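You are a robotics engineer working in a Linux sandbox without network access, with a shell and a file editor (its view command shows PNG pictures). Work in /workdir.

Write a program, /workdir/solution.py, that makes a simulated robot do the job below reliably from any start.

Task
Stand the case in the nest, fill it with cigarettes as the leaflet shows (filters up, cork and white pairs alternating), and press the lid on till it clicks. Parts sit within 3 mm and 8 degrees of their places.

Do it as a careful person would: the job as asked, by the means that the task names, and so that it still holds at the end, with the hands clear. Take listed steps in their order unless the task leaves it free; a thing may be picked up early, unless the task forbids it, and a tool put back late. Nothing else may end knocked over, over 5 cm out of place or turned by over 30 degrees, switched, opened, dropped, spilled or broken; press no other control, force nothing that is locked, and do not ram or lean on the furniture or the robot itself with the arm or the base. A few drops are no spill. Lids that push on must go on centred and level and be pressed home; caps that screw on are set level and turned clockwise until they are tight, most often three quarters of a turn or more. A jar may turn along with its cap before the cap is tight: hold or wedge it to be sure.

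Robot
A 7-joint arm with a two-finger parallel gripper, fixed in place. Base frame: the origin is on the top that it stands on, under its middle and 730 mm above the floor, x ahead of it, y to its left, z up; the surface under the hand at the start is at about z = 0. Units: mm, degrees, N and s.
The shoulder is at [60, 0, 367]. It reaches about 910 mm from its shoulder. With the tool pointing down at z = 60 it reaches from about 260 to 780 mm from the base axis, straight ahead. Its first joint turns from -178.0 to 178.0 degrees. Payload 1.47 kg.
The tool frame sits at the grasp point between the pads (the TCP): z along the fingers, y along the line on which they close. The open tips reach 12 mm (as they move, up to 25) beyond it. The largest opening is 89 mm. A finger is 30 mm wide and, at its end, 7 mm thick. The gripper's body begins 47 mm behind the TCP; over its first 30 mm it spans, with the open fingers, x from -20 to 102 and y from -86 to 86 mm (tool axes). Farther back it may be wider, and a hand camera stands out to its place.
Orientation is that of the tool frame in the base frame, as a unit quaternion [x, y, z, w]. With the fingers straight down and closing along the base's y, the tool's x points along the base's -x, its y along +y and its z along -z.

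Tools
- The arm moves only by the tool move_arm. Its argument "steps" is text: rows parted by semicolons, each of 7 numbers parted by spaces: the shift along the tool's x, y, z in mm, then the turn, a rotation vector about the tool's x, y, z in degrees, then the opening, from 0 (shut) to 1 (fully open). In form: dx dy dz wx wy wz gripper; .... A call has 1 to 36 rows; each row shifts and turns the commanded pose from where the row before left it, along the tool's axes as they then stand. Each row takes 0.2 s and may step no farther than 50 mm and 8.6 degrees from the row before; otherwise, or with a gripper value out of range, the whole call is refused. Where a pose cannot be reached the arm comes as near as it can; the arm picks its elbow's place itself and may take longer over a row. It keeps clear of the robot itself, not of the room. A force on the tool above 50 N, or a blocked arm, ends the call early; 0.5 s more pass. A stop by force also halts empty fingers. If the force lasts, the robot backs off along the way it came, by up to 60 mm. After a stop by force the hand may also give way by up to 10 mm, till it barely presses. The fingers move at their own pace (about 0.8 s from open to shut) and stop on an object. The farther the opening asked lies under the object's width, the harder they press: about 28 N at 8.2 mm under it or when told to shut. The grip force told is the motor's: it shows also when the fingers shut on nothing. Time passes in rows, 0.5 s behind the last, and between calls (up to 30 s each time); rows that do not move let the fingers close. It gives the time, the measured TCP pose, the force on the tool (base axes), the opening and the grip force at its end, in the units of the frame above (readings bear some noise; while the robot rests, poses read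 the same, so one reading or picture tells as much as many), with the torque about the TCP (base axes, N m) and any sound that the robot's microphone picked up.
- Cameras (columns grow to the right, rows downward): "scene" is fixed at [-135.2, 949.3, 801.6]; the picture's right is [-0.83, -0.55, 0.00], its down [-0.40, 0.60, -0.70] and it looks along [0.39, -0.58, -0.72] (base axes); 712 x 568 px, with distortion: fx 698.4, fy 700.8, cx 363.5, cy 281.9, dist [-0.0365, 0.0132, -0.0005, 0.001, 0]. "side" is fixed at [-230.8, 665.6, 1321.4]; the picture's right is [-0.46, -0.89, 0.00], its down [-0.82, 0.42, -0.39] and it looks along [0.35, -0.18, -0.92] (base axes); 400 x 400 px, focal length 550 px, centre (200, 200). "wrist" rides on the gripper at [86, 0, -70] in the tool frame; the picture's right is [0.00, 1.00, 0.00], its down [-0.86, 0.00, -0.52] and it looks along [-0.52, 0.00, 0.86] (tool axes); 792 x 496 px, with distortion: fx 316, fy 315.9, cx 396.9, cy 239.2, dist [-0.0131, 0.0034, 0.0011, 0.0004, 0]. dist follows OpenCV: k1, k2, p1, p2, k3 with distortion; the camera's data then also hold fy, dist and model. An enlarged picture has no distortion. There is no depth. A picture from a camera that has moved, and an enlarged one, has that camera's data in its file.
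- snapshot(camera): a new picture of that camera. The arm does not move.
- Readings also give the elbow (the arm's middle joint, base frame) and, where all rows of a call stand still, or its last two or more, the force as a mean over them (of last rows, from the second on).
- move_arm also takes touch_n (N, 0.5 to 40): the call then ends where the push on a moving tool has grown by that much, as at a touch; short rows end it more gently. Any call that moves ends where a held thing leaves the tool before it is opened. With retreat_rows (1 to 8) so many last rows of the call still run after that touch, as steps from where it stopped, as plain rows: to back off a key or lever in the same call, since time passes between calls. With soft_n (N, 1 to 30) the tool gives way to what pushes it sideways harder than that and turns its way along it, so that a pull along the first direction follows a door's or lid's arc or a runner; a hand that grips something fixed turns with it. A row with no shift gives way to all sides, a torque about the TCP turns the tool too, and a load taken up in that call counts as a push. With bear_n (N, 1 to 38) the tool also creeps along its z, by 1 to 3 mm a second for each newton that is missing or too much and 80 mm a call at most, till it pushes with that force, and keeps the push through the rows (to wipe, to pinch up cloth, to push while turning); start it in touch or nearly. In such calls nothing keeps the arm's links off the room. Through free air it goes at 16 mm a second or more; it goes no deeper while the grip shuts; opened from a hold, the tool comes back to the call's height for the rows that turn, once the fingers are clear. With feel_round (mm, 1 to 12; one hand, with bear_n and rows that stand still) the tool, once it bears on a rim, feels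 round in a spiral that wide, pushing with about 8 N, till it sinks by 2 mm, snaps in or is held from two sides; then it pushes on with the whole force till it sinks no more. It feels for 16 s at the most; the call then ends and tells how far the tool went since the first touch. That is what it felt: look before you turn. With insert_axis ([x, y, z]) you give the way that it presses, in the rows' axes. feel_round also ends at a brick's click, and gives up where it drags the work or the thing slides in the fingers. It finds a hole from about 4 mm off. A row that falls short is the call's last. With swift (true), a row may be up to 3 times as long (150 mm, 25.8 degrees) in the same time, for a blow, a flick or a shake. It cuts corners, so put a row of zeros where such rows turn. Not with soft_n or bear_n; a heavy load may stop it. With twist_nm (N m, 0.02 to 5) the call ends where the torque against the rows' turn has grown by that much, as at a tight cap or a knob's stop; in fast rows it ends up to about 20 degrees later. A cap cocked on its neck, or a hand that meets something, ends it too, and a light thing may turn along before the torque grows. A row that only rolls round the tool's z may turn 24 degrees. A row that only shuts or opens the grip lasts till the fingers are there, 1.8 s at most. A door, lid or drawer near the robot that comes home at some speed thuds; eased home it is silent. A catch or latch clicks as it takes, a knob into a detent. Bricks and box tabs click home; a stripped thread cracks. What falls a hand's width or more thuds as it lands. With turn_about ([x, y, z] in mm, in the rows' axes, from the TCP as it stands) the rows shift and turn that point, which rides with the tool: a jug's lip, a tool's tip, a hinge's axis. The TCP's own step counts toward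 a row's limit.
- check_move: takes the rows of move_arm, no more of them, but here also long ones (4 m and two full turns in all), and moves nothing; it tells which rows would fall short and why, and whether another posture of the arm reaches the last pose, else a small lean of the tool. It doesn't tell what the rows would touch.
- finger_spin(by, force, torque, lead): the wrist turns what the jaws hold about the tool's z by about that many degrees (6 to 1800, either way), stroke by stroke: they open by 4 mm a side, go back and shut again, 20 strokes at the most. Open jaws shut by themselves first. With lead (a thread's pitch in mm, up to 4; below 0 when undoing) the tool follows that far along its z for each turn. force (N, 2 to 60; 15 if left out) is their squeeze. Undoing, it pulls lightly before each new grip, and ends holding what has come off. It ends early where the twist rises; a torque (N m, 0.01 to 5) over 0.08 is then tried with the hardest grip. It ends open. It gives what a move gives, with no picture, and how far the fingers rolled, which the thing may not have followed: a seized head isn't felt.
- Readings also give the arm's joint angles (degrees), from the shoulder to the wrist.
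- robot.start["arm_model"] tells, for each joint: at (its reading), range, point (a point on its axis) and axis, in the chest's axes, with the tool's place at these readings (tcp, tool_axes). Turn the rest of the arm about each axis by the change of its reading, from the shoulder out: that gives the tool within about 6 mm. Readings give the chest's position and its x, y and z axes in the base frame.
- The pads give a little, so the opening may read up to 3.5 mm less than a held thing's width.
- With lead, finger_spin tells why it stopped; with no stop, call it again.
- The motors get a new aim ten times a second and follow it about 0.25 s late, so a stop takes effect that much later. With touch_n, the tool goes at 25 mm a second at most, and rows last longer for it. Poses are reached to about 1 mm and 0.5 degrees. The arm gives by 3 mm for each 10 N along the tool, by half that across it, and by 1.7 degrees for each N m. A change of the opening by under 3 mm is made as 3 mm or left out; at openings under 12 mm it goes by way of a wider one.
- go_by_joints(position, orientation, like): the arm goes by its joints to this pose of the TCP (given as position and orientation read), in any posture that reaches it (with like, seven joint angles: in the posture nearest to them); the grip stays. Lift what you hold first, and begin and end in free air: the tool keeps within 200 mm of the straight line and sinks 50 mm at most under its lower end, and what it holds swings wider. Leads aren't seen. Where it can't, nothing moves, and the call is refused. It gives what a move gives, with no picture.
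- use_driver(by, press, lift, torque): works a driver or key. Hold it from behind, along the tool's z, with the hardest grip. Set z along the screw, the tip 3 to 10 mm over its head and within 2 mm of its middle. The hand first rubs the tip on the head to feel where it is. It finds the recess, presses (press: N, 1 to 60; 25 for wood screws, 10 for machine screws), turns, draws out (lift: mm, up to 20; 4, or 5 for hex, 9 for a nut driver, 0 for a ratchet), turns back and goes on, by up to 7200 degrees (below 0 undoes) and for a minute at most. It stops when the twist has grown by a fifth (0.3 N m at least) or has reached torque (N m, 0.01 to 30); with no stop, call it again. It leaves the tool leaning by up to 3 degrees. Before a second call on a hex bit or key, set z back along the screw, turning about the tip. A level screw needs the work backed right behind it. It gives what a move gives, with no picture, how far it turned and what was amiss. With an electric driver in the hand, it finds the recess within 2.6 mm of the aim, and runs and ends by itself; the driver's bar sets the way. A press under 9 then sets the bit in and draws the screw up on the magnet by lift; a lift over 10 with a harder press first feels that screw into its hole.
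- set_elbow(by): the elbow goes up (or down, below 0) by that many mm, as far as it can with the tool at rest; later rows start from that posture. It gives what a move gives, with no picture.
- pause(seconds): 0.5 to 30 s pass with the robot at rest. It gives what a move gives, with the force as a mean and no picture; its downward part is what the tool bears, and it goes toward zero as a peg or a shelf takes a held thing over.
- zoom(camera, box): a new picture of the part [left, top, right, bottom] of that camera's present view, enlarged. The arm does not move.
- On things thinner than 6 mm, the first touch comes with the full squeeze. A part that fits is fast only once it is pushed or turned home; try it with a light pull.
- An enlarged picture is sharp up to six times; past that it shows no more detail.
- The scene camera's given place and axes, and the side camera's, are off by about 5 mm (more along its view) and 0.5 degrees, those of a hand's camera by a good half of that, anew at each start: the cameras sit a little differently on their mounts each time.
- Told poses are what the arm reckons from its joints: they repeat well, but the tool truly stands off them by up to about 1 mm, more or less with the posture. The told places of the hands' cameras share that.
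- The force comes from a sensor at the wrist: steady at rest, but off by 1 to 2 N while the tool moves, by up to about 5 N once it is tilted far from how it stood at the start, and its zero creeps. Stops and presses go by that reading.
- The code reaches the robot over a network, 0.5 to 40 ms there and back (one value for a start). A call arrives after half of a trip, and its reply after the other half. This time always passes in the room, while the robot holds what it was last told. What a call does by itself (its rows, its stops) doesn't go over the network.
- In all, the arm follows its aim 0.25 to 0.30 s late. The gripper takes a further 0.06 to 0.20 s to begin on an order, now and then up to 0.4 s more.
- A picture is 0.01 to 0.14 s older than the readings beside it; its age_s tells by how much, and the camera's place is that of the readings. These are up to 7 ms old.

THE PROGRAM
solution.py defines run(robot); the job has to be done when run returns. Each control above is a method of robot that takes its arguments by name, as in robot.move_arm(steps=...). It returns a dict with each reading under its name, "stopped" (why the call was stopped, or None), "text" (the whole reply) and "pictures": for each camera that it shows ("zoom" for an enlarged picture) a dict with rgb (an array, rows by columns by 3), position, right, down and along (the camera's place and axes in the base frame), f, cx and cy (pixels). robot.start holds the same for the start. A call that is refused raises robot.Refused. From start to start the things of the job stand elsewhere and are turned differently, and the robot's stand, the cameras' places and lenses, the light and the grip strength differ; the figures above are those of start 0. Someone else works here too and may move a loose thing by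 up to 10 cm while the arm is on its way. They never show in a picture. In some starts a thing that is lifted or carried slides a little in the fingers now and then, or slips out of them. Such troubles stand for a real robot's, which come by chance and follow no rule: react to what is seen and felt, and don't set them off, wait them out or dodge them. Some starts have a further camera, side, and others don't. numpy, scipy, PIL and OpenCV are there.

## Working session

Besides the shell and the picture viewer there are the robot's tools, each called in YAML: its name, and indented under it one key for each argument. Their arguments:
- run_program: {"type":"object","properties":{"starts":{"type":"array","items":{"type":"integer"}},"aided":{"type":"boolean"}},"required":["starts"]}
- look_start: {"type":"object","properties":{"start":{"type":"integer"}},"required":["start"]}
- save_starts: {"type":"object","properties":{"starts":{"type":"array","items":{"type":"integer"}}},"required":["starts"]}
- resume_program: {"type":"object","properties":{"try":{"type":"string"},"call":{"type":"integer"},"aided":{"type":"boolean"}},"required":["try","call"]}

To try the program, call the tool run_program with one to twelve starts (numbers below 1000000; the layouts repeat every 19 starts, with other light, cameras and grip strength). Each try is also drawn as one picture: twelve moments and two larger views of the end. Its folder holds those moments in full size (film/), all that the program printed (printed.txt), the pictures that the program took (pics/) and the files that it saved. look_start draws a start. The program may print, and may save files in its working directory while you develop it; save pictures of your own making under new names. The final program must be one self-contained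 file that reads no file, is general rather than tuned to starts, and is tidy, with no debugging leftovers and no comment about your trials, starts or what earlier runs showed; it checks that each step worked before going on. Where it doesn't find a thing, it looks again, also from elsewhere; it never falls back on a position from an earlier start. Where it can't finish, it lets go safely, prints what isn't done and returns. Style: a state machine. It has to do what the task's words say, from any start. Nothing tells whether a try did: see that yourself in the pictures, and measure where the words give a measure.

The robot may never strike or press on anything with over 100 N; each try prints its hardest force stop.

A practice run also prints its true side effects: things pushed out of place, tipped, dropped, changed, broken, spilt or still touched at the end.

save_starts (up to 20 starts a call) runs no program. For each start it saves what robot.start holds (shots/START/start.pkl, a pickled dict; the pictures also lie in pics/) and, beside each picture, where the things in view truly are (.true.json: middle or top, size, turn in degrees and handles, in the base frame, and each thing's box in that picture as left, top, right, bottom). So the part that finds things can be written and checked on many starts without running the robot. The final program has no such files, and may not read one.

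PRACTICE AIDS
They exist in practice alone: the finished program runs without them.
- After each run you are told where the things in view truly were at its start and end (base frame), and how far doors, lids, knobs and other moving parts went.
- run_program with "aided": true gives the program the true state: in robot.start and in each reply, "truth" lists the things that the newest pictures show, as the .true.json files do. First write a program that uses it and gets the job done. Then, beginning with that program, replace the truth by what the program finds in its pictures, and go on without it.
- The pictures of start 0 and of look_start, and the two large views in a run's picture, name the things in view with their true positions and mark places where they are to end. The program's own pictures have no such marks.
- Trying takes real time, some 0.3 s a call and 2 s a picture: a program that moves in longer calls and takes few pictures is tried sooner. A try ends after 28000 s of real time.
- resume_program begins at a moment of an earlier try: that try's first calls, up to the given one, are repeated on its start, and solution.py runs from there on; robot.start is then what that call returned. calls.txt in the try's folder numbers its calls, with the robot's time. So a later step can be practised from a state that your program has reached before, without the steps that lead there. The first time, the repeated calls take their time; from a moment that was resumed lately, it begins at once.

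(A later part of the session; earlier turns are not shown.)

```bash
cd /workdir/dev; cat p3_shapes.py
```

```text
# ---------------------------------------------------------------- the things

CIGARETTE_LENGTH, CIGARETTE_WIDTH, FILTER_LENGTH = 100.0, 8.0, 30.0
CELL_PITCH, CELL_MOUTH = 12.6, 11.3
CASE_WIDTH, CASE_DEPTH, CASE_SHOULDER, CASE_HEIGHT, CASE_FLOOR = 72.5, 34.8, 60.0, 72.0, 4.0
LID_HEIGHT = 48.0
NEST_FLOOR, NEST_HEIGHT = 14.0, 36.0
BOARD_TOP, RACK_TOP = 11.0, 46.0
HALF_TURN = flat_pose(0, 0, 0, 180)
CASE_SEAT = flat_pose(0, 0, NEST_FLOOR, 0)
LID_SEAT = flat_pose(0, 0, CASE_SHOULDER, 0)
# The leaflet's pattern, by column and row, in the order of its steps.
CELLS = {(column, row): "white" if column % 2 else "cork" for column in (-2, 0, 2, -1, 1) for row in (-1, 1)}
END_FOR_END = pose(turn([180, 0, 0]), (0, 0, CIGARETTE_LENGTH))


def rectangle(x, y, z, at=(0, 0)):
    corners = [(at[0] + i * x / 2, at[1] + j * y / 2, z) for i, j in ((-1, -1), (1, -1), (1, 1), (-1, 1))]
    return list(zip(corners, corners[1:] + corners[:1]))


def posts(x, y, z_low, z_high):
    return [((i * x / 2, j * y / 2, z_low), (i * x / 2, j * y / 2, z_high)) for i in (-1, 1) for j in (-1, 1)]


class Grasp:
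    """A way to hold a thing, from the tool's axes and the middle of the finger tips in the thing's frame.

    tool is where the hand goes, held is where it is once the fingers have shut. With a skew the two differ:
    the hand comes in aslant, and the pads tip the thing as they shut."""

    def __init__(self, axes, tips, width, worth, play=16, skew=0):
        self.held = pose(axes, tips - axes[:, 2] * finger_reach(width))
        pads = pose(place=(0, 0, finger_reach(width) - 9))
        self.tool = self.held @ pads @ pose(turn([skew, 0, 0])) @ inverse(pads) if skew else self.held
        self.width, self.opening, self.worth, self.skew = width, min(width + play, FULL_OPENING), worth, skew


def points_along(edges):
    """Rows of a point and a direction, spread along straight edges."""
    rows = []
    for a, b in np.array(edges, float):
        length = np.linalg.norm(b - a)
        rows += [np.r_[a + (b - a) / length * along, (b - a) / length]
                 for along in np.linspace(1.8, length - 1.8, max(2, int(length / 2.5)))]
    return np.array(rows).reshape(-1, 6)


class Shape:
    """What a thing looks like: solid blocks, painted patches and sharp edges, all in its own frame."""

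    rests = [np.eye(4)]
    twins = [np.eye(4), HALF_TURN]
    floors = (0, 0)
    telltale = None

    def __init__(self, name, solids, spacing, edges=(), mark=None):
        self.name = name
        self.boxes = [box for box, _ in solids]
        self.corners = np.vstack([box.corners() for box in self.boxes])
        self.middle = (self.corners.min(0) + self.corners.max(0)) / 2
        self.radius = np.linalg.norm(self.corners - self.middle, axis=1).max()
        self.patches = {}
        for box, paint in solids:
            for points, normal, area in box.faces(spacing):
                bare = np.min([other.distance(points + normal * 0.5) for other in self.boxes], axis=0) > 0
                for point in points[bare]:
                    self.add_patch(point, normal * area, mark(point, normal, paint) if mark else paint)
        self.sharp_edges = self.all_edges = points_along(edges)

    def add_patch(self, point, facing, paint):
        """A spot of paint; facing is its normal times its weight."""
        if paint:
            self.patches.setdefault(paint, []).append(np.r_[point, facing])

    def add_apron(self, x, y, spacing, paint):
        """Expect that paint on the table along a rectangle round the thing."""
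        for a, b in np.array(rectangle(x, y, 0)):
            for point in np.linspace(a, b, int(np.linalg.norm(b - a) / spacing), endpoint=False):
                self.add_patch(point, UP * spacing ** 2, paint)

    def solids(self, frame):
        return [box.at(frame) for box in self.boxes]

    def outline(self, eye, rough):
        """Points on the edges, and the edges' directions there; rounded edges serve for a rough fit only."""
        return np.hsplit(self.all_edges if rough else self.sharp_edges, 2)

    def pinched(self, across, opening):
        """The shape as it looks between fingers that have shut to that opening, along the direction across."""
        axis, scale, shape = np.abs(across).argmax(), np.ones(6), copy.copy(self)
        scale[axis] = np.clip(opening / np.ptp(self.corners[:, axis]), 0.94, 1)
        middle = np.r_[self.middle, 0, 0, 0]
        shape.sharp_edges = shape.all_edges = (self.sharp_edges - middle) * scale + middle
        shape.boxes = [Box(*(np.array([box.low, box.high]) - self.middle) * scale[:3] + self.middle) for box in self.boxes]
        return shape

    def centre(self, frame):
        return carry(frame, self.middle)

    def nearest_twin(self, frame, other):
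        """Of the poses that look the same as frame, the one that is turned least from the other."""
        return min((frame @ twin for twin in self.twins), key=lambda twin: gap(twin, other)[1])

    def resting(self, rest, x, y, yaw, floor=0.0):
        """The pose in which it lies on the floor in the way of rest, with its middle over x, y."""
        frame = flat_pose(0, 0, 0, yaw) @ rest
        return shifted(frame, np.r_[[x, y] - self.centre(frame)[:2], floor - carry(frame, self.corners)[:, 2].min()])


class Packet(Shape):
    """The case or its lid. The frame is in the middle of the lower end, with x along the width."""

    rests = [np.eye(4), pose(turn([90, 0, 0])), pose(turn([0, 90, 0])), pose(turn([180, 0, 0]))]
    floors = (0, BOARD_TOP + 1)
    telltale = ("navy or gold", 35, 55)
    squeeze = 9

    def grasps(self):
        """The ways to take it by two opposite faces of its blue part."""
        body, grasps = self.boxes[0], []
        variants = [*itertools.product((11, 17, 25, 32), (0, -9, 9), (16, 8), (0,)),
                    *itertools.product((17, 24), (0,), (20,), (-14, -7, 7, 14))]
        for axis, side, angle in itertools.product(range(3), (-1, 1), np.arange(0, 360, 7.5)):
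            across, width = np.eye(3)[axis] * side, np.ptp(self.corners[:, axis])
            ahead = turn(across * angle) @ np.eye(3)[axis - 1]
            axes = np.c_[np.cross(across, ahead), across, ahead]
            for depth, aside, play, skew in variants:
                tips = body.middle + ahead * (depth - (body.half / np.maximum(np.abs(ahead), 1e-6)).min()) + axes[:, 0] * aside
                tips[axis] = self.middle[axis]
                worth = (2, 0, -6)[axis] - abs(depth - 25) / 4 - abs(aside) / 3 - (play < 16) * 4 - abs(skew)
                grasps.append(Grasp(axes, tips, width, worth, play, skew))
        return grasps


class Cigarette(Shape):
    """Its frame is at the lit end, with z towards the filter."""

    rests = [pose(turn([90, 0, 0]))]
    twins = [flat_pose(0, 0, 0, angle) for angle in range(0, 360, 15)]
    squeeze = 3

    def __init__(self, kind):
        super().__init__(kind + " cigarette", [(block(7, 7, 0, CIGARETTE_LENGTH), None)], 50)
        self.kind = kind

    def grasps(self):
        """The ways to take it: from an end, near an end with a corner of the fingers, or across."""
        ways = [(pitch, UP * (CIGARETTE_LENGTH - 18), 0, 16) for pitch in (0, 10, 20, 30, 45, -15, -30)]
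        for pitch, beyond, play in itertools.product((35, 45, 55, 65, -45, -55), (3, 1.7), (16, 8)):
            tips = np.sign(pitch) * (level(0) * beyond - 15 * hand_axes(0, pitch)[:, 0]) + UP * (CIGARETTE_LENGTH - 14)
            ways.append((pitch, tips, 2 * beyond - 14 - (play < 16) * 4, play))
        for height, pitch, play in itertools.product((55, 70, 85, 96, 104), (90, -90), (16, 8)):
            tips = UP * height + 3 * hand_axes(0, pitch)[:, 2]
            ways.append((pitch, tips, -10 - (height - 50) / 15 - (play < 16) * 4, play))
        turns = [end @ twin for end in (np.eye(4), END_FOR_END) for twin in self.twins]
        return [Grasp(frame[:3, :3] @ hand_axes(0, pitch), carry(frame, tips), CIGARETTE_WIDTH, worth, play)
                for frame in turns for pitch, tips, worth, play in ways]

    def squared(self, frame):
        """The same pose, rolled so that its y axis is level."""
        return pose(turn([0, 0, bearing(frame[:3, 2])]) @ turn([0, tilt(frame), 0]), frame[:3, 3])

    def outline(self, eye, rough):
        radius, ahead = CIGARETTE_WIDTH / 2, bearing(eye)
        spread = np.degrees(np.arccos(min(1, radius / np.hypot(*eye[:2]))))
        points = [level(ahead + side * spread) * radius + UP * z for side in (-1, 1) for z in np.arange(2, 99, 2.5)]
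        directions = [UP] * len(points)
        for z in (0, CIGARETTE_LENGTH - FILTER_LENGTH, CIGARETTE_LENGTH):
            end_seen = (z == 0 and eye[2] < 0) or (z == CIGARETTE_LENGTH and eye[2] > z)
            for angle in ahead + np.linspace(-55, 55, 19) + 180 * end_seen:
                points.append(level(angle) * radius + UP * z)
                directions.append(level(angle + 90))
        return np.array(points), np.array(directions)


def cell_seat(column, row):
    """The pose of a cigarette in a cell, in the case's frame."""
    return pose(place=(column * CELL_PITCH, row * CELL_PITCH / 2, CASE_FLOOR))


def make_case():
    def mark(point, normal, paint):
        label = paint == "blue" and abs(normal[1]) > 0.5 and abs(point[0]) < 29 and 16 < point[2] < 37
        return "label" if label else paint

    edges = rectangle(CASE_WIDTH, CASE_DEPTH, 0) + rectangle(CASE_WIDTH, CASE_DEPTH, CASE_SHOULDER)
    edges += posts(CASE_WIDTH, CASE_DEPTH, 0, CASE_SHOULDER) + rectangle(66.1, 28.2, CASE_SHOULDER)
    edges += posts(66.1, 28.2, CASE_SHOULDER, 69) + rectangle(64.2, 26.3, CASE_HEIGHT)
    for cell in CELLS:
        edges += rectangle(CELL_MOUTH, CELL_MOUTH, CASE_HEIGHT, cell_seat(*cell)[:2, 3])
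    solids = [(block(CASE_WIDTH, CASE_DEPTH, 0, CASE_SHOULDER), "blue"), (block(66, 28, CASE_SHOULDER, CASE_HEIGHT), "gold")]
    return Packet("case", solids, 6, edges, mark)


def make_lid():
    def mark(point, normal, paint):
        if abs(normal[1]) > 0.5 and abs(point[0]) < 29 and 29 < point[2] < 38:
            return "print"
        if abs(normal[1]) > 0.5 and abs(point[0]) < 5 and 7 < point[2] < 21:
            return None
        return "hollow" if normal[2] < -0.5 else paint

    edges = rectangle(CASE_WIDTH, CASE_DEPTH, 0) + rectangle(CASE_WIDTH, CASE_DEPTH, LID_HEIGHT)
    edges += posts(CASE_WIDTH, CASE_DEPTH, 0, LID_HEIGHT)
    lid = Packet("lid", [(block(CASE_WIDTH, CASE_DEPTH, 0, LID_HEIGHT), "blue")], 6, edges, mark)
    for side, x, z in itertools.product((-1, 1), (-2, 2), (11, 14, 17)):
        lid.add_patch((x, side * CASE_DEPTH / 2, z), (0, side * 70, 0), "gold")
    return lid


def make_nest():
    edges = rectangle(90.7, 53, NEST_HEIGHT) + rectangle(79.3, 41.4, NEST_HEIGHT)
    nest = Shape("nest", [(block(140, 96, 0, 12), "grey"), (block(90.7, 53, 12, NEST_HEIGHT), "grey")], 9, edges)
    nest.all_edges = points_along(edges + rectangle(139.4, 95.4, 11.5))
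    nest.telltale = ("grey", 20, 100)
    nest.add_apron(175, 131, 12, "table")
    return nest


def make_stand(kind):
    rows, places = {"cork": ((-40, 40), (-55, 0, 55)), "white": ((40,), (-75, -25, 25, 75))}[kind]
    solids = [(block(210, 160, 0, BOARD_TOP), "wood")]
    solids += [(block(places[-1] * 2 + 40, 24, BOARD_TOP, RACK_TOP, (0, row)), "wood") for row in rows]
    stand = Shape(kind + " stand", solids, 14)
    stand.add_apron(245, 195, 16, "table")
    stand.kind, stand.twins, stand.telltale = kind, Shape.twins[:len(rows)], ("wood", 15, 150)
    stand.slots = [flat_pose(x, y, BOARD_TOP, 0) for y in rows for x in places]
    for slot, z, angle in itertools.product(stand.slots, range(44, 100, 8), (0, 90, 180, 270)):
        paint = FILTER_PAINT[kind] if z > CIGARETTE_LENGTH - FILTER_LENGTH else "paper"
        stand.add_patch(carry(slot, UP * z), level(angle) * 250, paint + " stick")
    return stand


def make_leaflet():
    """Its frame is at the middle of the lower edge, with y towards the back."""
    sheet = pose(turn([-27.3, 0, 0]))
    leaflet = Shape("leaflet", [(Box((-210, 0, 0), (210, 5, 298), sheet), None), (Box((-210, 0, 0), (210, 190, 5)), None)], 200)
    for x, z in itertools.product(np.arange(-222, 223, 12), np.arange(-18, 320, 12)):
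        edge = min(210 - abs(x), z, 298 - z)
        if z > 0 and abs(edge) < 19:
            leaflet.add_patch(carry(sheet, (x, 0, z)), -sheet[:3, 1] * 144, "paper" if edge > 0 else "not paper")
        elif z < 0:
            leaflet.add_patch((x, z, 0), UP * 144, "table")
        elif x % 36 == 6 and z % 36 == 6:
            leaflet.add_patch(carry(sheet, (x, 0, z)), -sheet[:3, 1] * 400, "paper")
    return leaflet


FILTER_PAINT = {"cork": "cork", "white": "paper"}
CASE, LID, NEST, LEAFLET = make_case(), make_lid(), make_nest(), make_leaflet()
STANDS = {kind: make_stand(kind) for kind in FILTER_PAINT}
CIGARETTES = {kind: Cigarette(kind) for kind in FILTER_PAINT}
```

```bash
cd /workdir/dev; sed -n 1,300p p4_vision.py
```

```text
# ---------------------------------------------------------------- seeing

# Doubts: how far a pose may be off, in shifts along x, y, z and in turns about them.
ON_THE_TABLE = (5, 5, 0.2, 0.1, 0.1, 3)
IN_THE_NEST = (1.5, 1.5, 0.2, 0, 0, 1)
IN_THE_RACK = (2, 2, 0.3, 0.3, 0.3, 0)
IN_A_CELL = (1, 1, 2, 0.7, 0.7, 0)
IN_THE_FINGERS = (2.5, 0.4, 3, 0.4, 5, 0.4)
JUST_SEEN = (1.5, 1.5, 0.8, 0.6, 0.6, 1)
FREE = (5, 5, 5, 8, 8, 8)
FIXED = (0,) * 6
WOBBLE = 0.5


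def ramp(values, zero, one):
    return np.clip((values - zero) / (one - zero), 0, 1)


def log_colours(rgb):
    """Per pixel: redness, blueness and brightness, on a logarithmic scale."""
    red, green, blue = cv2.split(np.log(cv2.GaussianBlur(rgb.astype(np.float32), (0, 0), 0.8) + 2))
    return np.dstack([red - green, blue - green, green])


def table_colour(views):
    """The colour of the green table top as one camera shows it; all paints are judged against it."""
    colours = np.vstack([log_colours(view.rgb)[::4, ::4].reshape(-1, 3) for view in views])
    colours = colours[colours[:, 2] > 3.8]
    greenness = colours[:, 0] + colours[:, 1]
    return np.median(colours[(greenness < np.percentile(greenness, 12) + 0.08) & (colours[:, 0] < -0.05)], axis=0)


class Camera:
    """What has been learnt about a camera: its colour cast, and how far it sits off its told place."""

    def __init__(self):
        self.table = np.array([-0.2, -0.13, 4.8])
        self.offset = np.eye(4)
        self.doubt = (4, 4, 7, 0.5, 0.5, 0.5)


class View:
    """One picture, free of distortion, with the blocks that stand in front of the things in it."""

    def __init__(self, picture, camera, blinds=()):
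        self.camera, self.blinds = camera, list(blinds)
        axes = np.array([picture["right"], picture["down"], picture["along"]]).T
        self.told = pose(Rotation.from_matrix(axes).as_matrix(), picture["position"])
        self.focal, self.centre = picture["f"], np.array([picture["cx"], picture["cy"]])
        self.rgb = picture["rgb"]
        if picture.get("dist") is not None:
            def lens(fy):
                return np.array([[self.focal, 0, self.centre[0]], [0, fy, self.centre[1]], [0, 0, 1]])
            self.rgb = cv2.undistort(self.rgb, lens(picture["fy"]), np.array(picture["dist"], float), None, lens(self.focal))
        self.size = np.array(self.rgb.shape[1::-1])
        self.paints = {}

    def smooth(self):
        return np.sqrt(cv2.GaussianBlur(self.rgb.astype(np.float32), (0, 0), 0.9))

    def known(self):
        """A mask of the pixels that tell something about the things."""
        known = ~self.cover(self.blinds)
        known[[0, -1]] = known[:, [0, -1]] = False
        return known

    @property
    def frame(self):
        return self.told @ self.camera.offset

    def project(self, points, frame=None):
        return self.pixels(carry(inverse(self.frame if frame is None else frame), points))

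    def shows(self, points, margin=3, blinds=()):
        pixels = self.project(points)
        seen = ((pixels > margin) & (pixels < self.size - margin)).all(-1)
        for box in [*self.blinds, *blinds]:
            seen &= ~box.hides(self.frame[:3, 3], points)
        return seen

    def cover(self, boxes):
        """A mask of the pixels that the blocks take up."""
        mask = np.zeros(self.rgb.shape[:2], np.uint8)
        for box in boxes:
            skin = box.skin(box.half.max() / 3)
            skin = skin[carry(inverse(self.frame), skin)[:, 2] > 15]
            if len(skin):
                cv2.fillConvexPoly(mask, cv2.convexHull(self.project(skin).round().astype(np.int32)), 1)
        return mask > 0

    def without(self, boxes):
        """The same view with more blocks blanked out."""
        view = copy.copy(self)
        view.blinds, view.known = self.blinds + boxes, self.known & ~self.cover(boxes)
        return view

    def scale(self, point):
        """How many pixels a mm takes up at the point."""
        return self.focal / np.linalg.norm(point - self.frame[:3, 3])

    def index_of(self, pixels):
        spots = np.clip(pixels + 0.5, 0, self.size - 1).astype(np.intp)
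        return spots[..., 1] * self.size[0] + spots[..., 0]

    def edge_field(self, blur):
        """For each pixel, a vector as long as the edge there is clear, at twice the angle of its normal."""
        across, down = (cv2.Sobel(self.smooth, cv2.CV_32F, *order, scale=1 / 8) for order in ((1, 0), (0, 1)))
        field = np.dstack([(across ** 2 - down ** 2).sum(-1), 2 * (across * down).sum(-1)])
        field *= (self.known / (np.linalg.norm(field, axis=-1) + 0.03))[..., None]
        return cv2.GaussianBlur(field, (0, 0), blur).reshape(-1, 2)

    def look_up(self, paint, pixels):
        if not self.paints:
            width = CIGARETTE_WIDTH * self.focal * max(0.3, -self.told[2, 2]) / self.told[2, 3]
            maps = paint_maps(log_colours(self.rgb) - self.camera.table - (0.2, 0.13, 0), width)
            self.paints.update({name: np.int8(np.round(80 * np.clip(value, -1.5, 1.5))) for name, value in maps.items()})
        index = self.index_of(pixels)
        return self.paints[paint].take(index) / np.float32(80), self.known.take(index)

    def sample(self, paint, pixels):
        """For each pixel, from -1 to 1: how much it speaks for that paint; 0 where nothing can be told."""
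        evidence, known = self.look_up(paint, pixels)
        return evidence * known

    def pixels(self, points):
        """Where points that are given in the camera's own frame show."""
        return points[..., :2] / np.maximum(points[..., 2:], 1) * self.focal + self.centre


def paint_maps(colours, width):
    """The evidence for each paint, from colours in which white paper has no redness and no blueness.

    width is that of a cigarette on the table, in pixels."""
    red, blue, light = cv2.split(colours.astype(np.float32))
    neutral = ramp(np.hypot(red, blue - 0.02), 0.15, 0.09)
    table = ramp(np.hypot(red + 0.2, (blue + 0.13) * 1.1), 0.16, 0.09)
    paper = neutral * ramp(light, 0.1, 0.35)
    grey = ramp(np.hypot(red + 0.01, blue - 0.05), 0.13, 0.08) * ramp(light, -1.4, -0.9) * ramp(light, 0.75, 0.5)
    warm = ramp(blue, -0.12, -0.2) * ramp(red, -0.06, 0.02)
    gold = warm * ramp(red + 0.42 * blue, 0.02, -0.02) * ramp(blue, -0.2, -0.28)
    cork = ramp(red, 0.27, 0.36) * ramp(blue, -0.35, -0.5) * (1 - gold)
    wood = warm * ramp(red, 0.08, 0.14) * (1 - gold) * (1 - cork)
    bluish = ramp(blue, 0.08, 0.17) * ramp(red, 0.0, -0.06)
    cloth = bluish * ramp(blue + 1.2 * red, 0.03, -0.03) * ramp(blue, 0.47, 0.38) * ramp(light, -0.75, -0.45)
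    navy = bluish * (1 - cloth)
    sheen = ramp(blue, -0.16, -0.06) * (1 - table) * (1 - cloth)
    dark = ramp(light, -0.9, -1.4)
    stick = neutral * ramp(light, -0.35, -0.05)
    whiteness = light + np.minimum(np.minimum(red, blue), 0)
    ridge = cv2.morphologyEx(whiteness, cv2.MORPH_TOPHAT, np.ones((int(2.5 * width) | 1,) * 2))
    return {"whiteness": whiteness, "redness": 2 * np.maximum(red, 0.12), "blueness": 2 * blue,
            "streak": stick * ramp(ridge, 0.15, 0.4),
            "table": 2 * table - 1 + dark * (1 - table), "wood": 2 * wood - 1, "cloth": cloth,
            "grey": 2 * grey - 1, "paper": 2 * stick - 1, "not paper": 1 - 2 * paper,
            "gold": 3 * gold - 1.5 + 0.7 * wood, "cork": 2 * cork - 1 + 0.6 * wood,
            "paper stick": stick, "cork stick": cork,
            "blue": np.maximum(2 * navy + 0.6 * cloth, np.maximum(1.3 * sheen, 0.9 * dark)) - 1,
            "navy or gold": 2 * np.maximum(navy, gold) - 1,
            "hollow": np.maximum(2 * navy, 1.3 * dark) - 1,
            "label": 2 * np.maximum(neutral, 0.45 * (1 - table)) - 1, "print": 2 * np.maximum(navy, 0.7 * sheen) - 1}


def paint_score(shape, frames, views):
    """For each pose: the area over which the views show the shape's paints, less that where they don't."""
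    frames = np.asarray(frames, np.float32)
    total = np.zeros(len(frames))
    for view in views:
        seen = inverse(view.frame).astype(np.float32) @ frames
        axes, place = seen[:, :3, :3].transpose(0, 2, 1), seen[:, None, :3, 3]
        for paint, patches in shape.patches.items():
            patches = np.asarray(patches, np.float32)
            points = patches[:, :3] @ axes + place
            area = -np.einsum("npk,npk->np", patches[:, 3:] @ axes, points) / np.linalg.norm(points, axis=-1)
            total += (np.maximum(area, 0) * view.sample(paint, view.pixels(points))).sum(1)
    return total / len(views)


def paint_match(shape, frame, views, others=()):
    """The share of the shape, as the views would show it, that has the right paint: from -1 to 1."""
    score = area = 0.0
    for view, (paint, patches) in itertools.product(views, shape.patches.items()):
        patches = np.array(patches)
        points = carry(frame, patches[:, :3])
        rays = view.frame[:3, 3] - points
        facing = (patches[:, 3:] @ frame[:3, :3].T * rays).sum(1) / np.linalg.norm(rays, axis=1)
        weights = np.maximum(facing, 0) * view.shows(points, blinds=others)
        score, area = score + weights @ view.sample(paint, view.project(points)), area + weights.sum()
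    return score / max(area, 300.0)


STATIONS = np.r_[0, np.arange(2.5, CIGARETTE_LENGTH, 5), CIGARETTE_LENGTH].astype(np.float32)
STATION_WEIGHTS = np.r_[4, np.ones(len(STATIONS) - 2), 4]


def stick_evidence(shape, frames, view):
    """For each pose of a cigarette and each station along it: how well it stands out from what is beside it."""
    def stands_out(paint, inner, outer):
        (a, a_known), (b, b_known) = view.look_up(paint, view.pixels(inner)), view.look_up(paint, view.pixels(outer))
        return np.clip((a - b) / 0.3, -0.5, 1) * a_known * b_known

    def flanks(paint, points):
        wide = [stands_out(paint, points, points + side * 9 * across) for side in (-1, 1)]
        snug = [stands_out(paint, points + side * 2.2 * across, points + side * 6 * across) for side in (-1, 1)]
        return (np.minimum(*wide) + np.minimum(*snug)) / 2

    seen = (inverse(view.frame) @ frames).astype(np.float32)
    axis = seen[:, None, :3, 2]
    points = seen[:, None, :3, 3] + STATIONS[:, None] * axis
    ray = points[:, 10:11] / np.linalg.norm(points[:, 10:11], axis=-1, keepdims=True)
    across = np.cross(axis, ray)
    across /= np.linalg.norm(across, axis=-1, keepdims=True) + 1e-6
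    outward = np.cross(ray, across) * np.float32([[-1], [1]])
    ends = points[:, [0, -1]] + outward * np.abs((axis * ray).sum(-1, keepdims=True)) * CIGARETTE_WIDTH / 2
    tips = stands_out("whiteness", ends - 2.5 * outward, ends + 2.5 * outward)
    joint = np.searchsorted(STATIONS, CIGARETTE_LENGTH - FILTER_LENGTH)
    filter_paint = "redness" if shape.kind == "cork" else "whiteness"
    if shape.kind == "cork":
        tips[:, 1] = np.maximum(tips[:, 1], stands_out(filter_paint, ends - 1.2 * outward, ends + 2.5 * outward)[:, 1])
    return np.c_[tips[:, 0], flanks("whiteness", points[:, 1:joint]), flanks(filter_paint, points[:, joint:-1]), tips[:, 1]]


def score(shape, frames, views):
    """For each pose: how much the views speak for it."""
    if isinstance(shape, Cigarette):
        return np.mean([stick_evidence(shape, frames, view) @ STATION_WEIGHTS for view in views], axis=0)
    return paint_score(shape, frames, views)


def match(shape, frame, views, others=()):
    """From -1 to 1: how well the part of the shape that the views would show agrees with them."""
    if not isinstance(shape, Cigarette):
        return paint_match(shape, frame, views, others)
    weights = [STATION_WEIGHTS * view.shows(carry(frame, STATIONS[:, None] * UP), blinds=others) for view in views]
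    evidence = [stick_evidence(shape, frame[None], view)[0] for view in views]
    return np.sum(np.multiply(weights, evidence)) / max(np.sum(weights), 6)


def varied(frame, about, steps):
    """The poses that frame takes when about, which carries it, is nudged by each of the steps."""
    moves = np.tile(np.eye(4), (len(steps), 1, 1))
    moves[:, :3, :3], moves[:, :3, 3] = Rotation.from_rotvec(steps[:, 3:], degrees=True).as_matrix(), steps[:, :3]
    return about @ moves @ (inverse(about) @ frame)


def polish(shape, frame, judge, spread, floors=None, about=None, rounds=9, count=90):
    """Improve a pose by trying others round it; judge scores a list of poses. Gives the pose and its score.

    spread is a doubt as for fit_edges. With floors (lowest, highest), the lowest corner is kept between them."""
    def tried(steps):
        frames = varied(frame, about, steps)
        if floors:
            lowest = (frames[:, 2, :3] @ shape.corners.T).min(1) + frames[:, 2, 3]
            frames[:, 2, 3] += np.clip(lowest, *floors) - lowest
        return frames

    about = pose(place=shape.centre(frame)) if about is None else about
    random = np.random.default_rng(0)
    middle, spread = np.zeros(6), np.array(spread, float)
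    for _ in range(rounds):
        steps = middle + random.normal(size=(count, 6)) * spread * (np.arange(count) > 0)[:, None]
        best = steps[np.argsort(-judge(tried(steps)))[:count // 8]]
        middle, spread = best.mean(0), 0.55 * spread + 0.36 * np.sqrt(((best - middle) ** 2).mean(0))
    return tried(middle[None])[0], judge(tried(middle[None]))[0]


def judge_of(shape, views):
    return lambda frames: score(shape, frames, views)


def likely_places(views, paint, height, size, area, count, blinds=()):
    """The spots on the table where most of a paint is seen at that height; area is (x, y, reach)."""
    ticks = np.arange(-area[2], area[2] + 1, 5.0)
    grid = np.stack(np.meshgrid(ticks + area[0], ticks + area[1], [height], indexing="ij"), -1)[:, :, 0]
    evidence = witnesses = 0
    for view in views:
        shown = view.shows(grid, blinds=blinds)
        evidence, witnesses = evidence + shown * np.maximum(view.sample(paint, view.project(grid)), -0.3), witnesses + shown
    window = (int(size / 5) | 1,) * 2
    seen = cv2.blur(np.maximum(evidence, 0) / (witnesses + 1), window)
    contrast = seen - 0.5 * cv2.blur(seen, (2 * window[0] + 1,) * 2)
    contrast[(np.hypot(grid[..., 0], grid[..., 1]) > 1000) | (ROBOT_STAND[0].distance(grid * (1, 1, 0) + UP) < 0)] = 0
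    places = []
    while len(places) < count and contrast.max() > 0.004:
        places.append(grid[np.unravel_index(contrast.argmax(), contrast.shape)][:2])
        contrast[np.linalg.norm(grid[..., :2] - places[-1], axis=-1) < 0.7 * size] = 0
    return places


def search(shape, views, places, stride, floors=(0, 0), rests=None, keep=4):
    """Poses of the shape near the places that fit the paints, best first, each with its score."""
    loose = floors[1] > floors[0]
    shifts = stride * np.array(list(itertools.product((-1, 0, 1), (-1, 0, 1), (0,))))
    starts = []
    for place, rest in itertools.product(places, rests or shape.rests):
        turned = [shape.resting(rest, *place, yaw, np.mean(floors)) for yaw in range(0, 360, 15)]
        frames = [shifted(frame, shift) for frame in turned for shift in shifts]
        scores = paint_score(shape, frames, views).reshape(2, -1)
        starts += [(half.max(), frames[k * len(half) + half.argmax()]) for k, half in enumerate(scores)]
```

```bash
cd /workdir/dev; sed -n 301,560p p4_vision.py
```

```text
    spread = np.array([0.7 * stride, 0.7 * stride, 4 * loose, 5 * loose, 5 * loose, 8])
    starts.sort(key=lambda start: -start[0])
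    found = [polish(shape, frame, judge_of(shape, views), spread, floors) for _, frame in starts[:2 * keep]]
    return sorted(found, key=lambda result: -result[1])[:keep]


def search_stick(shape, views, place, scatter):
    """The pose of a cigarette that passes near the place and fits the views best, with its score.

    A crowd of guesses, each a middle and a way from there to the filter's end, is bred by differential evolution."""
    def scored(sticks):
        sticks[:, 3:] *= half / np.linalg.norm(sticks[:, 3:], axis=1, keepdims=True)
        sticks[:, 2] = np.maximum(sticks[:, 2], np.abs(sticks[:, 5]) + 2)
        frames = np.tile(np.eye(4), (len(sticks), 1, 1))
        frames[:, :3, 2], frames[:, :3, 3] = sticks[:, 3:] / half, sticks[:, :3] - sticks[:, 3:]
        return score(shape, frames, views)

    random, half, crowd = np.random.default_rng(0), CIGARETTE_LENGTH / 2, 120
    ways = Rotation.random(2500, random).apply(UP * half)
    ways[::2, 2] = 0
    sticks = np.c_[place + random.normal(0, scatter, ways.shape) + ways * random.uniform(-0.8, 0.8, (len(ways), 1)), ways]
    scores = scored(sticks)
    for _ in range(50):
        best = np.argsort(-scores)[:crowd]
        sticks, scores = sticks[best], scores[best]
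        pull = sticks[random.integers(crowd // 5, size=crowd)] - sticks + random.permutation(sticks) - random.permutation(sticks)
        young = sticks + 0.6 * pull + random.normal(0, 0.4, sticks.shape)
        young[::8, 3:] *= -1
        rivals = scored(young)
        sticks[rivals > scores], scores = young[rivals > scores], np.maximum(scores, rivals)
    middle, way = np.split(sticks[scores.argmax()], 2)
    return pose(turn_onto(UP, way / half), middle - way), scores.max()


def visible_outline(shape, frame, view, others, rough, margin):
    """The points of the outline that the view shows, with their pixels and their normals in the picture."""
    eye = view.frame[:3, 3]
    own, directions = shape.outline(carry(inverse(frame), eye), rough)
    points = carry(frame, own)
    seen = view.shows(points, margin, others)
    for box in shape.solids(frame):
        seen &= ~box.hides(eye, points, slack=0.8)
    pixels = view.project(points)
    along = view.project(points + directions @ frame[:3, :3].T) - pixels
    length = np.linalg.norm(along, axis=1, keepdims=True)
    seen &= length[:, 0] > 0.2 * view.scale(shape.centre(frame))
    return own[seen], pixels[seen], along[seen, ::-1] * (1, -1) / length[seen]


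def edge_judge(shape, frame, views, others):
    """A judge of poses near frame: how much of their outline runs along edges in the views."""
    def judge(frames):
        total = np.zeros(len(frames))
        for view, own, facing, field in evidence:
            seen = (inverse(view.frame) @ frames).astype(np.float32)
            pixels = view.pixels(own @ seen[:, :3, :3].transpose(0, 2, 1) + seen[:, None, :3, 3])
            total += np.einsum("npk,pk->n", field[view.index_of(pixels)], facing)
        return total

    evidence = []
    for view in views:
        own, _, normals = visible_outline(shape, frame, view, others, False, 0)
        facing = np.c_[normals[:, 0] ** 2 - normals[:, 1] ** 2, 2 * normals.prod(1)]
        evidence.append((view, np.float32(own), np.float32(facing), view.edge_field(0.6 * view.scale(shape.centre(frame)))))
    return judge


def match_edges(shape, frame, view, hunt, reach, others=()):
    """Pair the visible points of the shape's outline with edges in the picture.

    The outline as a whole may lie up to hunt mm off, and each point up to reach mm more. Gives the points,
    their normals in the picture, the edges' places along these, and how many points were tried."""
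    scale = view.scale(shape.centre(frame))
    hunt, reach = hunt * scale, max(2.0, reach * scale)
    own, pixels, normals = visible_outline(shape, frame, view, others, hunt > 0, reach + 4)
    if not len(own):
        return own, pixels, np.zeros(0), 0
    ticks, strengths, offsets = edge_profiles(view, pixels, normals, hunt + reach)
    expected = np.zeros(len(own))
    if hunt:
        nearby = cv2.dilate(strengths, np.ones((1, 2 * int(reach) + 1)))
        nearby = cv2.GaussianBlur(nearby, (4 * int(reach) + 1, 1), reach)
        shifts = np.array([shift for shift in itertools.product(np.linspace(-hunt, hunt, 21), repeat=2)
                           if np.hypot(*shift) <= hunt])
        columns = np.round((shifts @ normals.T - ticks[0]) * 2).astype(int)
        votes = nearby[np.arange(len(own)), columns].sum(1) * (1 - 0.15 * (shifts ** 2).sum(1) / hunt ** 2)
        expected = normals @ shifts[votes.argmax()]
    away = (ticks - expected[:, None]) / reach
    pull = strengths * np.exp(-away ** 2) * (np.abs(away) <= 1)
    found = pull.max(1) > 0
    places = (pixels * normals).sum(1) + offsets[np.arange(len(own)), pull.argmax(1)]
    return own[found], normals[found], places[found], len(own)


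def edge_profiles(view, pixels, normals, span):
    """Along each normal, in steps of half a pixel: the strength of any edge there, and its exact place."""
    ticks = np.arange(-np.ceil(span) - 2, np.ceil(span) + 2.1, 0.5)
    profile = 0
    for side in (-1.5, 0, 1.5):
        spots = (pixels + normals[:, ::-1] * (side, -side))[:, None] + normals[:, None] * ticks[:, None]
        profile = profile + cv2.remap(view.smooth, spots.astype(np.float32), None, cv2.INTER_LINEAR,
                                      borderMode=cv2.BORDER_REPLICATE) / 3
    slope, ticks = np.linalg.norm(profile[:, 3:] - profile[:, :-3], axis=-1), ticks[1:-4] + 0.75
    before, here, after = slope[:, :-2], slope[:, 1:-1], slope[:, 2:]
    peaks = (here > before) & (here >= after) & (here > 0.13)
    bend = np.minimum(before - 2 * here + after, -1e-6)
    return ticks, peaks * np.sqrt(np.minimum(here, 1.5)), ticks + 0.25 * (before - after) / bend


def edge_errors(frame, view, matches, offset):
    """In mm, how far each point of the outline lies from the edge that it was paired with."""
    own, normals, places, _ = matches
    points, eye = carry(frame, own), view.told @ offset
    depth = np.linalg.norm(points - eye[:3, 3], axis=1)
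    return ((view.project(points, eye) * normals).sum(1) - places) * depth / view.focal


def least_squares(errors, doubt, tolerances, start):
    """The step that makes the errors small, outliers aside, and stays within about doubt of zero."""
    step, free = start.copy(), doubt > 0
    for tolerance in tolerances:
        now = errors(step)
        jacobian = np.array([(errors(step + 0.01 * unit) - now) / 0.01 for unit in np.eye(len(step))[free]]).T
        weights = 0.1 / (1 + (now / tolerance) ** 2) ** 2 / tolerances[-1] ** 2
        normal = jacobian.T * weights @ jacobian + np.diag(doubt[free] ** -2)
        step[free] -= np.linalg.solve(normal, jacobian.T * weights @ now + step[free] / doubt[free] ** 2)
    return step


def fit_edges(shape, frame, views, doubt, hunt, others=(), about=None, camera=None, wobble=0):
    """Fit a pose that is up to hunt mm off to the edges in the views.

    doubt holds for shifts and turns of the frame about, by default upright at the shape's middle. With a camera,
    its offset is fitted too. Each view may be off by about wobble mm. Gives the pose and the share of the outline
    that lies on edges; that tends to a half where hardly any of the outline shows."""
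    about = pose(place=shape.centre(frame)) if about is None else about
    prior, mount = inverse(about) @ frame, camera and camera.offset
    doubt = np.r_[doubt, camera.doubt if camera else FIXED, np.full(3 * len(views), wobble)].astype(float)
    moved = np.zeros(len(doubt))

    def frames(step):
        common = nudged(about, step[:6]) @ prior
        return [shifted(common, shift) for shift in step[12:].reshape(-1, 3)]

    def errors(step):
        offsets = [nudged(mount, step[6:12]) if view.camera is camera else view.camera.offset for view in views]
        return np.concatenate([edge_errors(*seen) for seen in zip(frames(step), views, matches, offsets)])

    for share, reach in ((1, 0.8 + hunt / 4), (0.6, 0.8 + hunt / 6), (0.3, 0.8 + hunt / 12), (0, 0.8), (0, 0.55), (0, 0.45)):
        matches = [match_edges(shape, frame, view, hunt * share, reach, others) for frame, view in zip(frames(moved), views)]
        moved = least_squares(errors, doubt, reach * 0.45 + hunt * share * np.array([1, 0.2, 0]), moved)
        if camera:
            camera.offset = nudged(mount, moved[6:12])
    good, tried = (np.abs(errors(moved)) < 0.35).sum(), sum(count for *_, count in matches)
    return nudged(about, moved[:6]) @ prior, (good + max(0, 20 - tried) / 2) / max(20, tried)


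def filter_end(frame, views, others):
    """From -1 to 1: whether the end of a cigarette's filter is white, as it has to be; 0 if no view shows it."""
    spots = carry(frame, [UP * CIGARETTE_LENGTH + level(angle) * 1.2 for angle in range(0, 360, 45)])
    rays = [view.frame[:3, 3] - spots[0] for view in views]
    evidence = [view.sample("paper", view.project(spots)).mean() for view, ray in zip(views, rays)
                if ray @ frame[:3, 2] > 0.35 * np.linalg.norm(ray) and view.shows(spots, blinds=others).all()]
    return max(evidence, default=0)


def merit(shape, fit, views, others):
    """How good a fit is, which is a pose and its share of good edges: 3 at the most."""
    flaw = min(0, filter_end(fit[0], views, others)) if isinstance(shape, Cigarette) else 0
    return 2 * fit[1] + match(shape, fit[0], views, others) + flaw


def refine(shape, frame, views, doubt, hunt, others, about=None, wobble=0):
    """Fit a pose to the edges: as it is, as the paints would have it, and from where edges beckon.

    Gives the best fit and its share of good edges, which is cut the more, the farther the fit lies beyond the doubt."""
    def fit_from(start, reach):
        fitted, share = fit_edges(shape, start, views, doubt, reach, others, about, wobble=wobble)
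        move = inverse(about) @ fitted @ inverse(frame) @ about
        surprise = np.r_[move[:3, 3], turn_vector(move[:3, :3])] / np.maximum(doubt, 1)
        return fitted, share - 0.06 * np.log1p(surprise @ surprise)

    about = pose(place=shape.centre(frame)) if about is None else about
    painted = polish(shape, frame, judge_of(shape, views), 2 * np.array(doubt), about=about, count=160)[0]
    fits = [fit_from(start, hunt) for start in (frame, painted)]
    fits += [fit_from(start, hunt / 4) for start in edge_starts(shape, frame, views, doubt, others, about)]
    return max(fits, key=lambda fit: merit(shape, fit, views, others))


def edge_starts(shape, frame, views, doubt, others, about, count=3):
    """A few poses round frame, unlike each other, whose outlines run along edges."""
    random, judge = np.random.default_rng(0), edge_judge(shape, frame, views, others)
    steps = random.normal(size=(3000, 6)) * doubt * random.uniform(0.8, 2.5, (3000, 1))
    for size in (0.25, 0.1):
        best = steps[np.argsort(-judge(varied(frame, about, steps)))[:40]]
        steps = np.repeat(best, 25, axis=0) + random.normal(size=(1000, 6)) * doubt * size
    frames = varied(frame, about, steps)
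    scores, corners, starts = judge(frames), shape.corners @ frames[:, :3, :3].transpose(0, 2, 1) + frames[:, None, :3, 3], []
    while len(starts) < count and scores.max() > -np.inf:
        starts.append(frames[scores.argmax()])
        scores[np.linalg.norm(corners - corners[scores.argmax()], axis=-1).max(1) < 3] = -np.inf
    return starts


def fit_camera(shape, place, views):
    """Fit a thing that stands on the table and the offset of the views' camera together. Gives the pose and its share."""
    camera, fits = views[0].camera, []
    for depth in (0, -6, 6):
        camera.offset = pose(place=(0, 0, depth))
        frame = search(shape, views, [place], 6, keep=1)[0][0]
        for hunt in (8, 4):
            frame, share = fit_edges(shape, frame, views, ON_THE_TABLE, hunt, camera=camera, wobble=WOBBLE / 2)
        fits.append((frame, share, camera.offset))
    frame, share, camera.offset = max(fits, key=lambda fit: fit[1])
    return frame, share


def identify(shape, guess, views, others, admits, seats=()):
    """The pose of a case, lid or nest near the guess that fits close views best, with its share of good edges.

    admits tells whether a pose is possible at all."""
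    doubt = FREE if isinstance(shape, Packet) else ON_THE_TABLE
    starts = [guess, *seats]
    for frame, _ in search(shape, views, [shape.centre(guess)[:2]], 7, shape.floors, keep=3):
        rest = max(shape.rests, key=lambda rest: abs(rest[2, :3] @ frame[2, :3]) + 0.1 * rest[2, 2] * frame[2, 2])
        flat = pose(turn_onto(frame[:3, :3] @ rest[2, :3] * np.sign(rest[2, :3] @ frame[2, :3]), UP) @ frame[:3, :3])
        flats = [shape.resting(flat, *shape.centre(frame)[:2], 0, floor) for floor in set(shape.floors)]
        starts += [frame] + [polish(shape, start, judge_of(shape, views), (3, 3, 0, 0, 0, 3), rounds=5)[0] for start in flats]
    starts = [fit_edges(shape, start, views, doubt, 5, others, wobble=WOBBLE)[0] for start in starts]
    fits = [fit_edges(shape, start, views, doubt, 2, others, wobble=WOBBLE) for start in starts]
    return max(((frame, share * admits(frame)) for frame, share in fits), key=lambda fit: merit(shape, fit, views, others))


def ring_strength(frame, views, others):
    """How clearly the views show the gold ring that a white cigarette has where its filter begins."""
    heights, total = np.arange(-10, 10, 0.2), 0.0
    for view in views:
        eye = carry(inverse(frame), view.frame[:3, 3])
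        lines = [level(bearing(eye) + angle) * CIGARETTE_WIDTH / 2 for angle in (-30, -15, 0, 15, 30)]
        points = carry(frame, np.array(lines)[:, None] + UP * (CIGARETTE_LENGTH - FILTER_LENGTH + heights[:, None]))
        if view.shows(points[2], blinds=others).mean() > 0.7:
            blueness = view.sample("blueness", view.project(points)).mean(0)
            total += np.median(blueness) - blueness[np.abs(heights) < 4].min()
    return total


def identify_stick(shape, guess, views, others):
    """The pose of a cigarette near the guess that fits close views best, with its share of good edges."""
    frame, share = refine(shape, guess, views, (4, 4, 4, 6, 6, 6), 3, others, wobble=WOBBLE)
    if shape.kind == "white":
        frame = max(frame, frame @ END_FOR_END, key=lambda way: ring_strength(way, views, others) + 0.1 * way[2, 2])
    for floor in (0, BOARD_TOP):
        middle = np.r_[shape.centre(frame)[:2], floor + CIGARETTE_WIDTH / 2]
        if abs(tilt(frame) - 90) < 3.5 and abs(shape.centre(frame)[2] - middle[2]) < 3.5:
            axes = turn([0, 0, bearing(frame[:3, 2])]) @ turn([0, 90, 0])
            frame = fit_edges(shape, pose(axes, middle - axes @ shape.middle), views, (2, 2, 0, 0, 0, 2), 2, others, wobble=WOBBLE)[0]
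    return shape.squared(frame), share
```

```bash
cd /workdir/dev; cat p7_eyes.py
```

```text
# ---------------------------------------------------------------- looking


class Eyes:
    """Takes pictures, and keeps the poses of the things on the bench up to date."""

    def __init__(self, robot, arm, bench, planner):
        self.robot, self.arm, self.bench, self.planner = robot, arm, bench, planner
        self.cameras = {"wrist": Camera(), "scene": Camera()}
        self.lenses = {name: View(robot.start["pictures"][name], camera) for name, camera in self.cameras.items()}
        self.mount = inverse(arm.tool) @ self.lenses["wrist"].told

    def view(self, name, picture):
        arm = self.arm
        hand = hand_boxes(arm.width) if name == "scene" else finger_boxes(arm.width) + HAND_BODY[:1]
        blinds = [box.at(arm.tool) for box in hand]
        if name == "scene":
            blinds += [Box(ball[:3] - 0.8 * ball[3], ball[:3] + 0.8 * ball[3]) for ball in arm.kinematics.links(arm.joints)]
        return View(picture, self.cameras[name], blinds)

    def past_load(self, view):
        """The view with what the fingers hold blanked out."""
        return view.without([box.grown(1.5) for thing in self.bench.pack(self.bench.held) for box in thing.solids()])

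    def wide(self, name="wrist"):
        return self.past_load(self.view(name, self.robot.snapshot(camera=name)["pictures"][name]))

    def close(self, points, margin, name="wrist"):
        """An enlarged view of the points, with margin mm round them."""
        lens = self.lenses[name]
        eye = self.arm.tool @ self.mount @ lens.camera.offset if name == "wrist" else lens.frame
        pixels = lens.project(points, eye)
        border = margin * lens.focal / np.linalg.norm(points.mean(0) - eye[:3, 3])
        size = lens.size * np.clip(((np.ptp(pixels, axis=0) + 2 * border) / lens.size).max(), 1 / 6, 1)
        corner = np.clip((pixels.min(0) + pixels.max(0) - size) / 2, 0, lens.size - size)
        reply = self.robot.zoom(camera=name, box=[int(value) for value in (*corner, *(corner + size))])
        return self.view(name, reply["pictures"]["zoom"])

    def visit(self, target, distance, count, turns=(-50, 50, 0, -100, 100), pitch=0):
        """Stop at up to count places from which the hand's camera sees the target."""
        held = self.bench.held
        if held:
            distance += carry(held.local, held.shape.corners)[:, 2].max()
        if self.arm.joints[6] < 0:
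            turns = [-angle for angle in turns]
        if self.planner.whim:
            turns = turns + self.planner.random.uniform(-40, 40) * np.ones(len(turns))
        stops = 0
        for _ in range(2):
            for tools in self.planner.viewpoints(target, distance, turns, pitch):
                if stops < count and self.planner.go(tools, spare=22):
                    stops += 1
                    yield
            if stops:
                return
            self.planner.go_home()

    def scan(self, target):
        """Wide views of the table round the target."""
        return [self.wide() for _ in self.visit(np.r_[target[:2], 30], 290, 2, (-45, 45, 0, -90, 90))]

    def study(self, thing, margin):
        """Enlarged views of the place where the thing is thought to be."""
        corners = np.vstack([other.corners for other in self.bench.pack(thing)])
        stops = self.visit(thing.centre, max(150, corners[:, 2].max() + 100) - thing.centre[2], 2)
        return [self.past_load(self.close(corners, margin)) for _ in stops]

    def survey(self, azimuth):
        """Wide views of the whole work place, from which the cameras' colours are learnt too."""
        views = []
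        for angle in (-35, 0, 35):
            self.planner.go_home(azimuth + angle)
            views.append(self.wide())
        self.cameras["wrist"].table = table_colour(views)
        views.append(self.wide("scene"))
        self.cameras["scene"].table = table_colour(views[-1:])
        return views

    def calibrate(self):
        """Measure the nest from all sides, and with it how the hand's camera really sits."""
        nest, camera = self.bench.nest, self.cameras["wrist"]
        views = [self.close(nest.corners, 14) for _ in self.visit(nest.centre, 125, 3, (-110, 0, 110, -60, 60))]
        views += [self.close(nest.corners, 14) for _ in self.visit(nest.centre, 110, 2, (-60, 60, 0, -120, 120), pitch=22)]
        if len(views) < 3:
            raise Setback("the nest cannot be seen from enough sides")
        frame, share = fit_camera(NEST, nest.centre[:2], views)
        if share < 0.65 or match(NEST, frame, views) < 0.5:
            camera.offset = np.eye(4)
            raise Setback("the nest is not where it was seen")
        nest.frame = frame
        self.calibrate_scene()

    def calibrate_scene(self):
        """Shift the scene camera so that it sees the nest where the hand's camera does."""
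        nest, camera = self.bench.nest, self.cameras["scene"]
        view = self.close(nest.corners, 35, "scene")
        seen = search(NEST, [view], [nest.centre[:2]], 9, keep=1)[0][0]
        camera.offset = inverse(view.told) @ shifted(view.frame, nest.centre - NEST.centre(seen))
        fit_edges(NEST, nest.frame, [view], FIXED, 5, camera=camera)
        camera.doubt = (1, 1, 1, 0.03, 0.03, 0.1)

    def measure_stand(self, stand):
        views = self.scan(stand.centre)
        slots = [thing.local for thing in self.bench.cigarettes if thing.base is stand and thing.sure]
        frame = identify_stand(stand.shape, stand.frame, slots, views) if views else None
        return frame if views and match(stand.shape, frame, views, self.bench.obstacles(stand)) > 0.42 else None

    def measure_block(self, thing):
        """The pose of the nest, the case or the lid. The last two look alike, so a poor fit is tried for the other."""
        bench, shape, views = self.bench, thing.shape, self.study(thing, 28)
        if not views:
            return None
        double = {CASE: bench.lid, LID: bench.case}.get(shape)
        others = bench.obstacles(thing, *[double] * bool(double and not double.sure))
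        admits = functools.partial(bench.admits, thing)
        frame, share = fit = identify(shape, thing.frame, views, others, admits, bench.seats_near(thing))
        worth = merit(shape, fit, views, others)
        if double and not double.sure and share < 0.75:
            rival = identify(double.shape, frame, views, others, functools.partial(bench.admits, double))
            if merit(double.shape, rival, views, others) > max(1.9, worth):
                bench.settle(double, rival[0])
                return None
        return shape.nearest_twin(frame, thing.frame) if share > 0.72 or (share > 0.55 and worth > 1.65) else None

    def measure_cigarette(self, thing):
        """The pose of a cigarette that stands in a hole near by, or lies or leans there."""
        bench, shape, views = self.bench, thing.shape, self.study(thing, 45)
        if not views:
            return None
        others, taken = bench.obstacles(thing), [box for other in bench.rivals(thing) for box in other.solids()]
        guesses = [thing.frame] + sorted(bench.seats_near(thing), key=lambda seat: -match(shape, seat, views, others))[:2]
        masked = [view.without([box.grown(2) for box in taken]) for view in views]
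        guesses.append(search_stick(shape, masked, thing.centre, 12)[0])
        fits = [identify_stick(shape, guess, views, others) for guess in guesses]
        fits = [fit for fit in fits if fit[1] > 0.62 and merit(shape, fit, views, others) > 1.75 and bench.admits(thing, fit[0])]
        return max(fits, key=lambda fit: merit(shape, fit, views, others))[0] if fits else None

    def examine(self, thing, guess):
        """Look closely at the place of the guess; True if the thing is there."""
        before, thing.frame = thing.frame, guess
        measure = self.measure_block
        if isinstance(thing.shape, Cigarette) or thing in self.bench.stands:
            measure = self.measure_stand if thing in self.bench.stands else self.measure_cigarette
        frame = measure(thing)
        if frame is None:
            thing.frame = before
        else:
            self.bench.settle(thing, frame)
        return frame is not None

    def locate(self, thing):
        """Measure the thing's pose: where it was last seen, else where its base has gone, else near by, else anywhere."""
        bench, thing.sure = self.bench, False
        if self.examine(thing, thing.frame):
            return
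        if thing.base:
            before = thing.frame
            self.locate(thing.base)
            if gap(before, thing.frame)[0] > 5 and self.examine(thing, thing.frame):
                return
        near, middle = thing.centre, bench.nest.centre
        everywhere = [stand.centre for stand in bench.stands] + [middle]
        for targets, area in (([near], (*near[:2], 220)), (everywhere, (*middle[:2], 600))):
            views = [view for target in targets for view in self.scan(target)] + [self.wide("scene")]
            for guess in bench.suggestions(thing, views, area)[:3]:
                if self.examine(thing, thing.shape.nearest_twin(guess, thing.frame)):
                    return
        raise Setback(f"the {thing.shape.name} is not to be found")

    def update(self, *things):
        """Locate those of the things that are in doubt."""
        for thing in things:
            if not thing.sure:
                self.locate(thing)

    def recognise(self, thing, view, doubt, hunt):
        """Refine the pose of a thing that should be in the view; False if it is not there, None if its place is hidden."""
        views, others = [self.past_load(view)], self.bench.obstacles(thing)
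        if len(visible_outline(thing.shape, thing.frame, views[0], others, False, 0)[0]) < 20:
            return None
        frame, share = fit = refine(thing.shape, thing.frame, views, doubt, hunt, others)
        thing.sure = share > 0.45 and merit(thing.shape, fit, views, others) > 1.3
        if thing.sure:
            thing.frame = frame
        return thing.sure

    def confirm(self, thing, points, doubt, hunt):
        """Look closely at the points, and refine the pose of the thing; a setback if it is not there."""
        if not self.recognise(thing, self.close(points, 8 + 2 * hunt), doubt, hunt):
            thing.sure = False
            raise Setback(f"the {thing.shape.name} is not where it was seen")

    def inspect(self):
        """Look at the case from two sides, and doubt each cigarette whose filter's end is missed over its cell."""
        bench, views = self.bench, self.study(self.bench.case, 12)
        bench.case.sure = any(self.recognise(bench.case, view, IN_THE_NEST, 2.5) for view in views)
        if not bench.case.sure:
            raise Setback("the case is not where it was seen")
        for thing in bench.filling().values():
            others = bench.obstacles(thing)
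            swayed = [shifted(thing.frame, shift) for shift in itertools.product((-2, 0, 2), (-2, 0, 2), (0,))]
            thing.sure = any(min(filter_end(frame, [view], others) for view in views) >= 0 for frame in swayed)

    def align_scene(self, target, view):
        """Shift the scene camera so that its view has the target where it is known to be. Gives the share of good edges."""
        camera, before = view.camera, view.camera.offset
        others = self.bench.obstacles(target)
        share = fit_edges(target.shape, target.frame, [self.past_load(view)], FIXED, 2.5, others, camera=camera)[1]
        if share <= 0.55:
            camera.offset = before
        return share

    def compare(self, target):
        """Measure where the target under the held thing is, if there is one, and how that thing sits in the fingers.

        False if it cannot be made out."""
        thing, others = self.bench.held, self.bench.obstacles()
        points = np.vstack([thing.corners] + ([target.solids()[-1].corners()] if target else []))
        views = [self.close(points, 8)]
        if target:
            seen = self.recognise(target, views[0], IN_THE_NEST if target.base else ON_THE_TABLE, 2.5)
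            scene = self.close(points, 10, "scene")
            share = self.align_scene(target, scene)
            views += [scene] * bool(share > 0.55)
            target.sure = seen or share > (0.42 if seen is None else 0.55)
            if not target.sure:
                raise Setback(f"the {target.shape.name} is not where it was seen")
        shape = thing.shape.pinched(thing.local[1, :3], self.arm.width)
        for doubt, least in ((IN_THE_FINGERS, 0.45), (FREE, 0.6)):
            frame, share = refine(shape, thing.frame, views, doubt, 5, others, backed(self.arm.tool, -15), WOBBLE / 2)
            if share > least:
                thing.frame = frame
                return True
        return False
```

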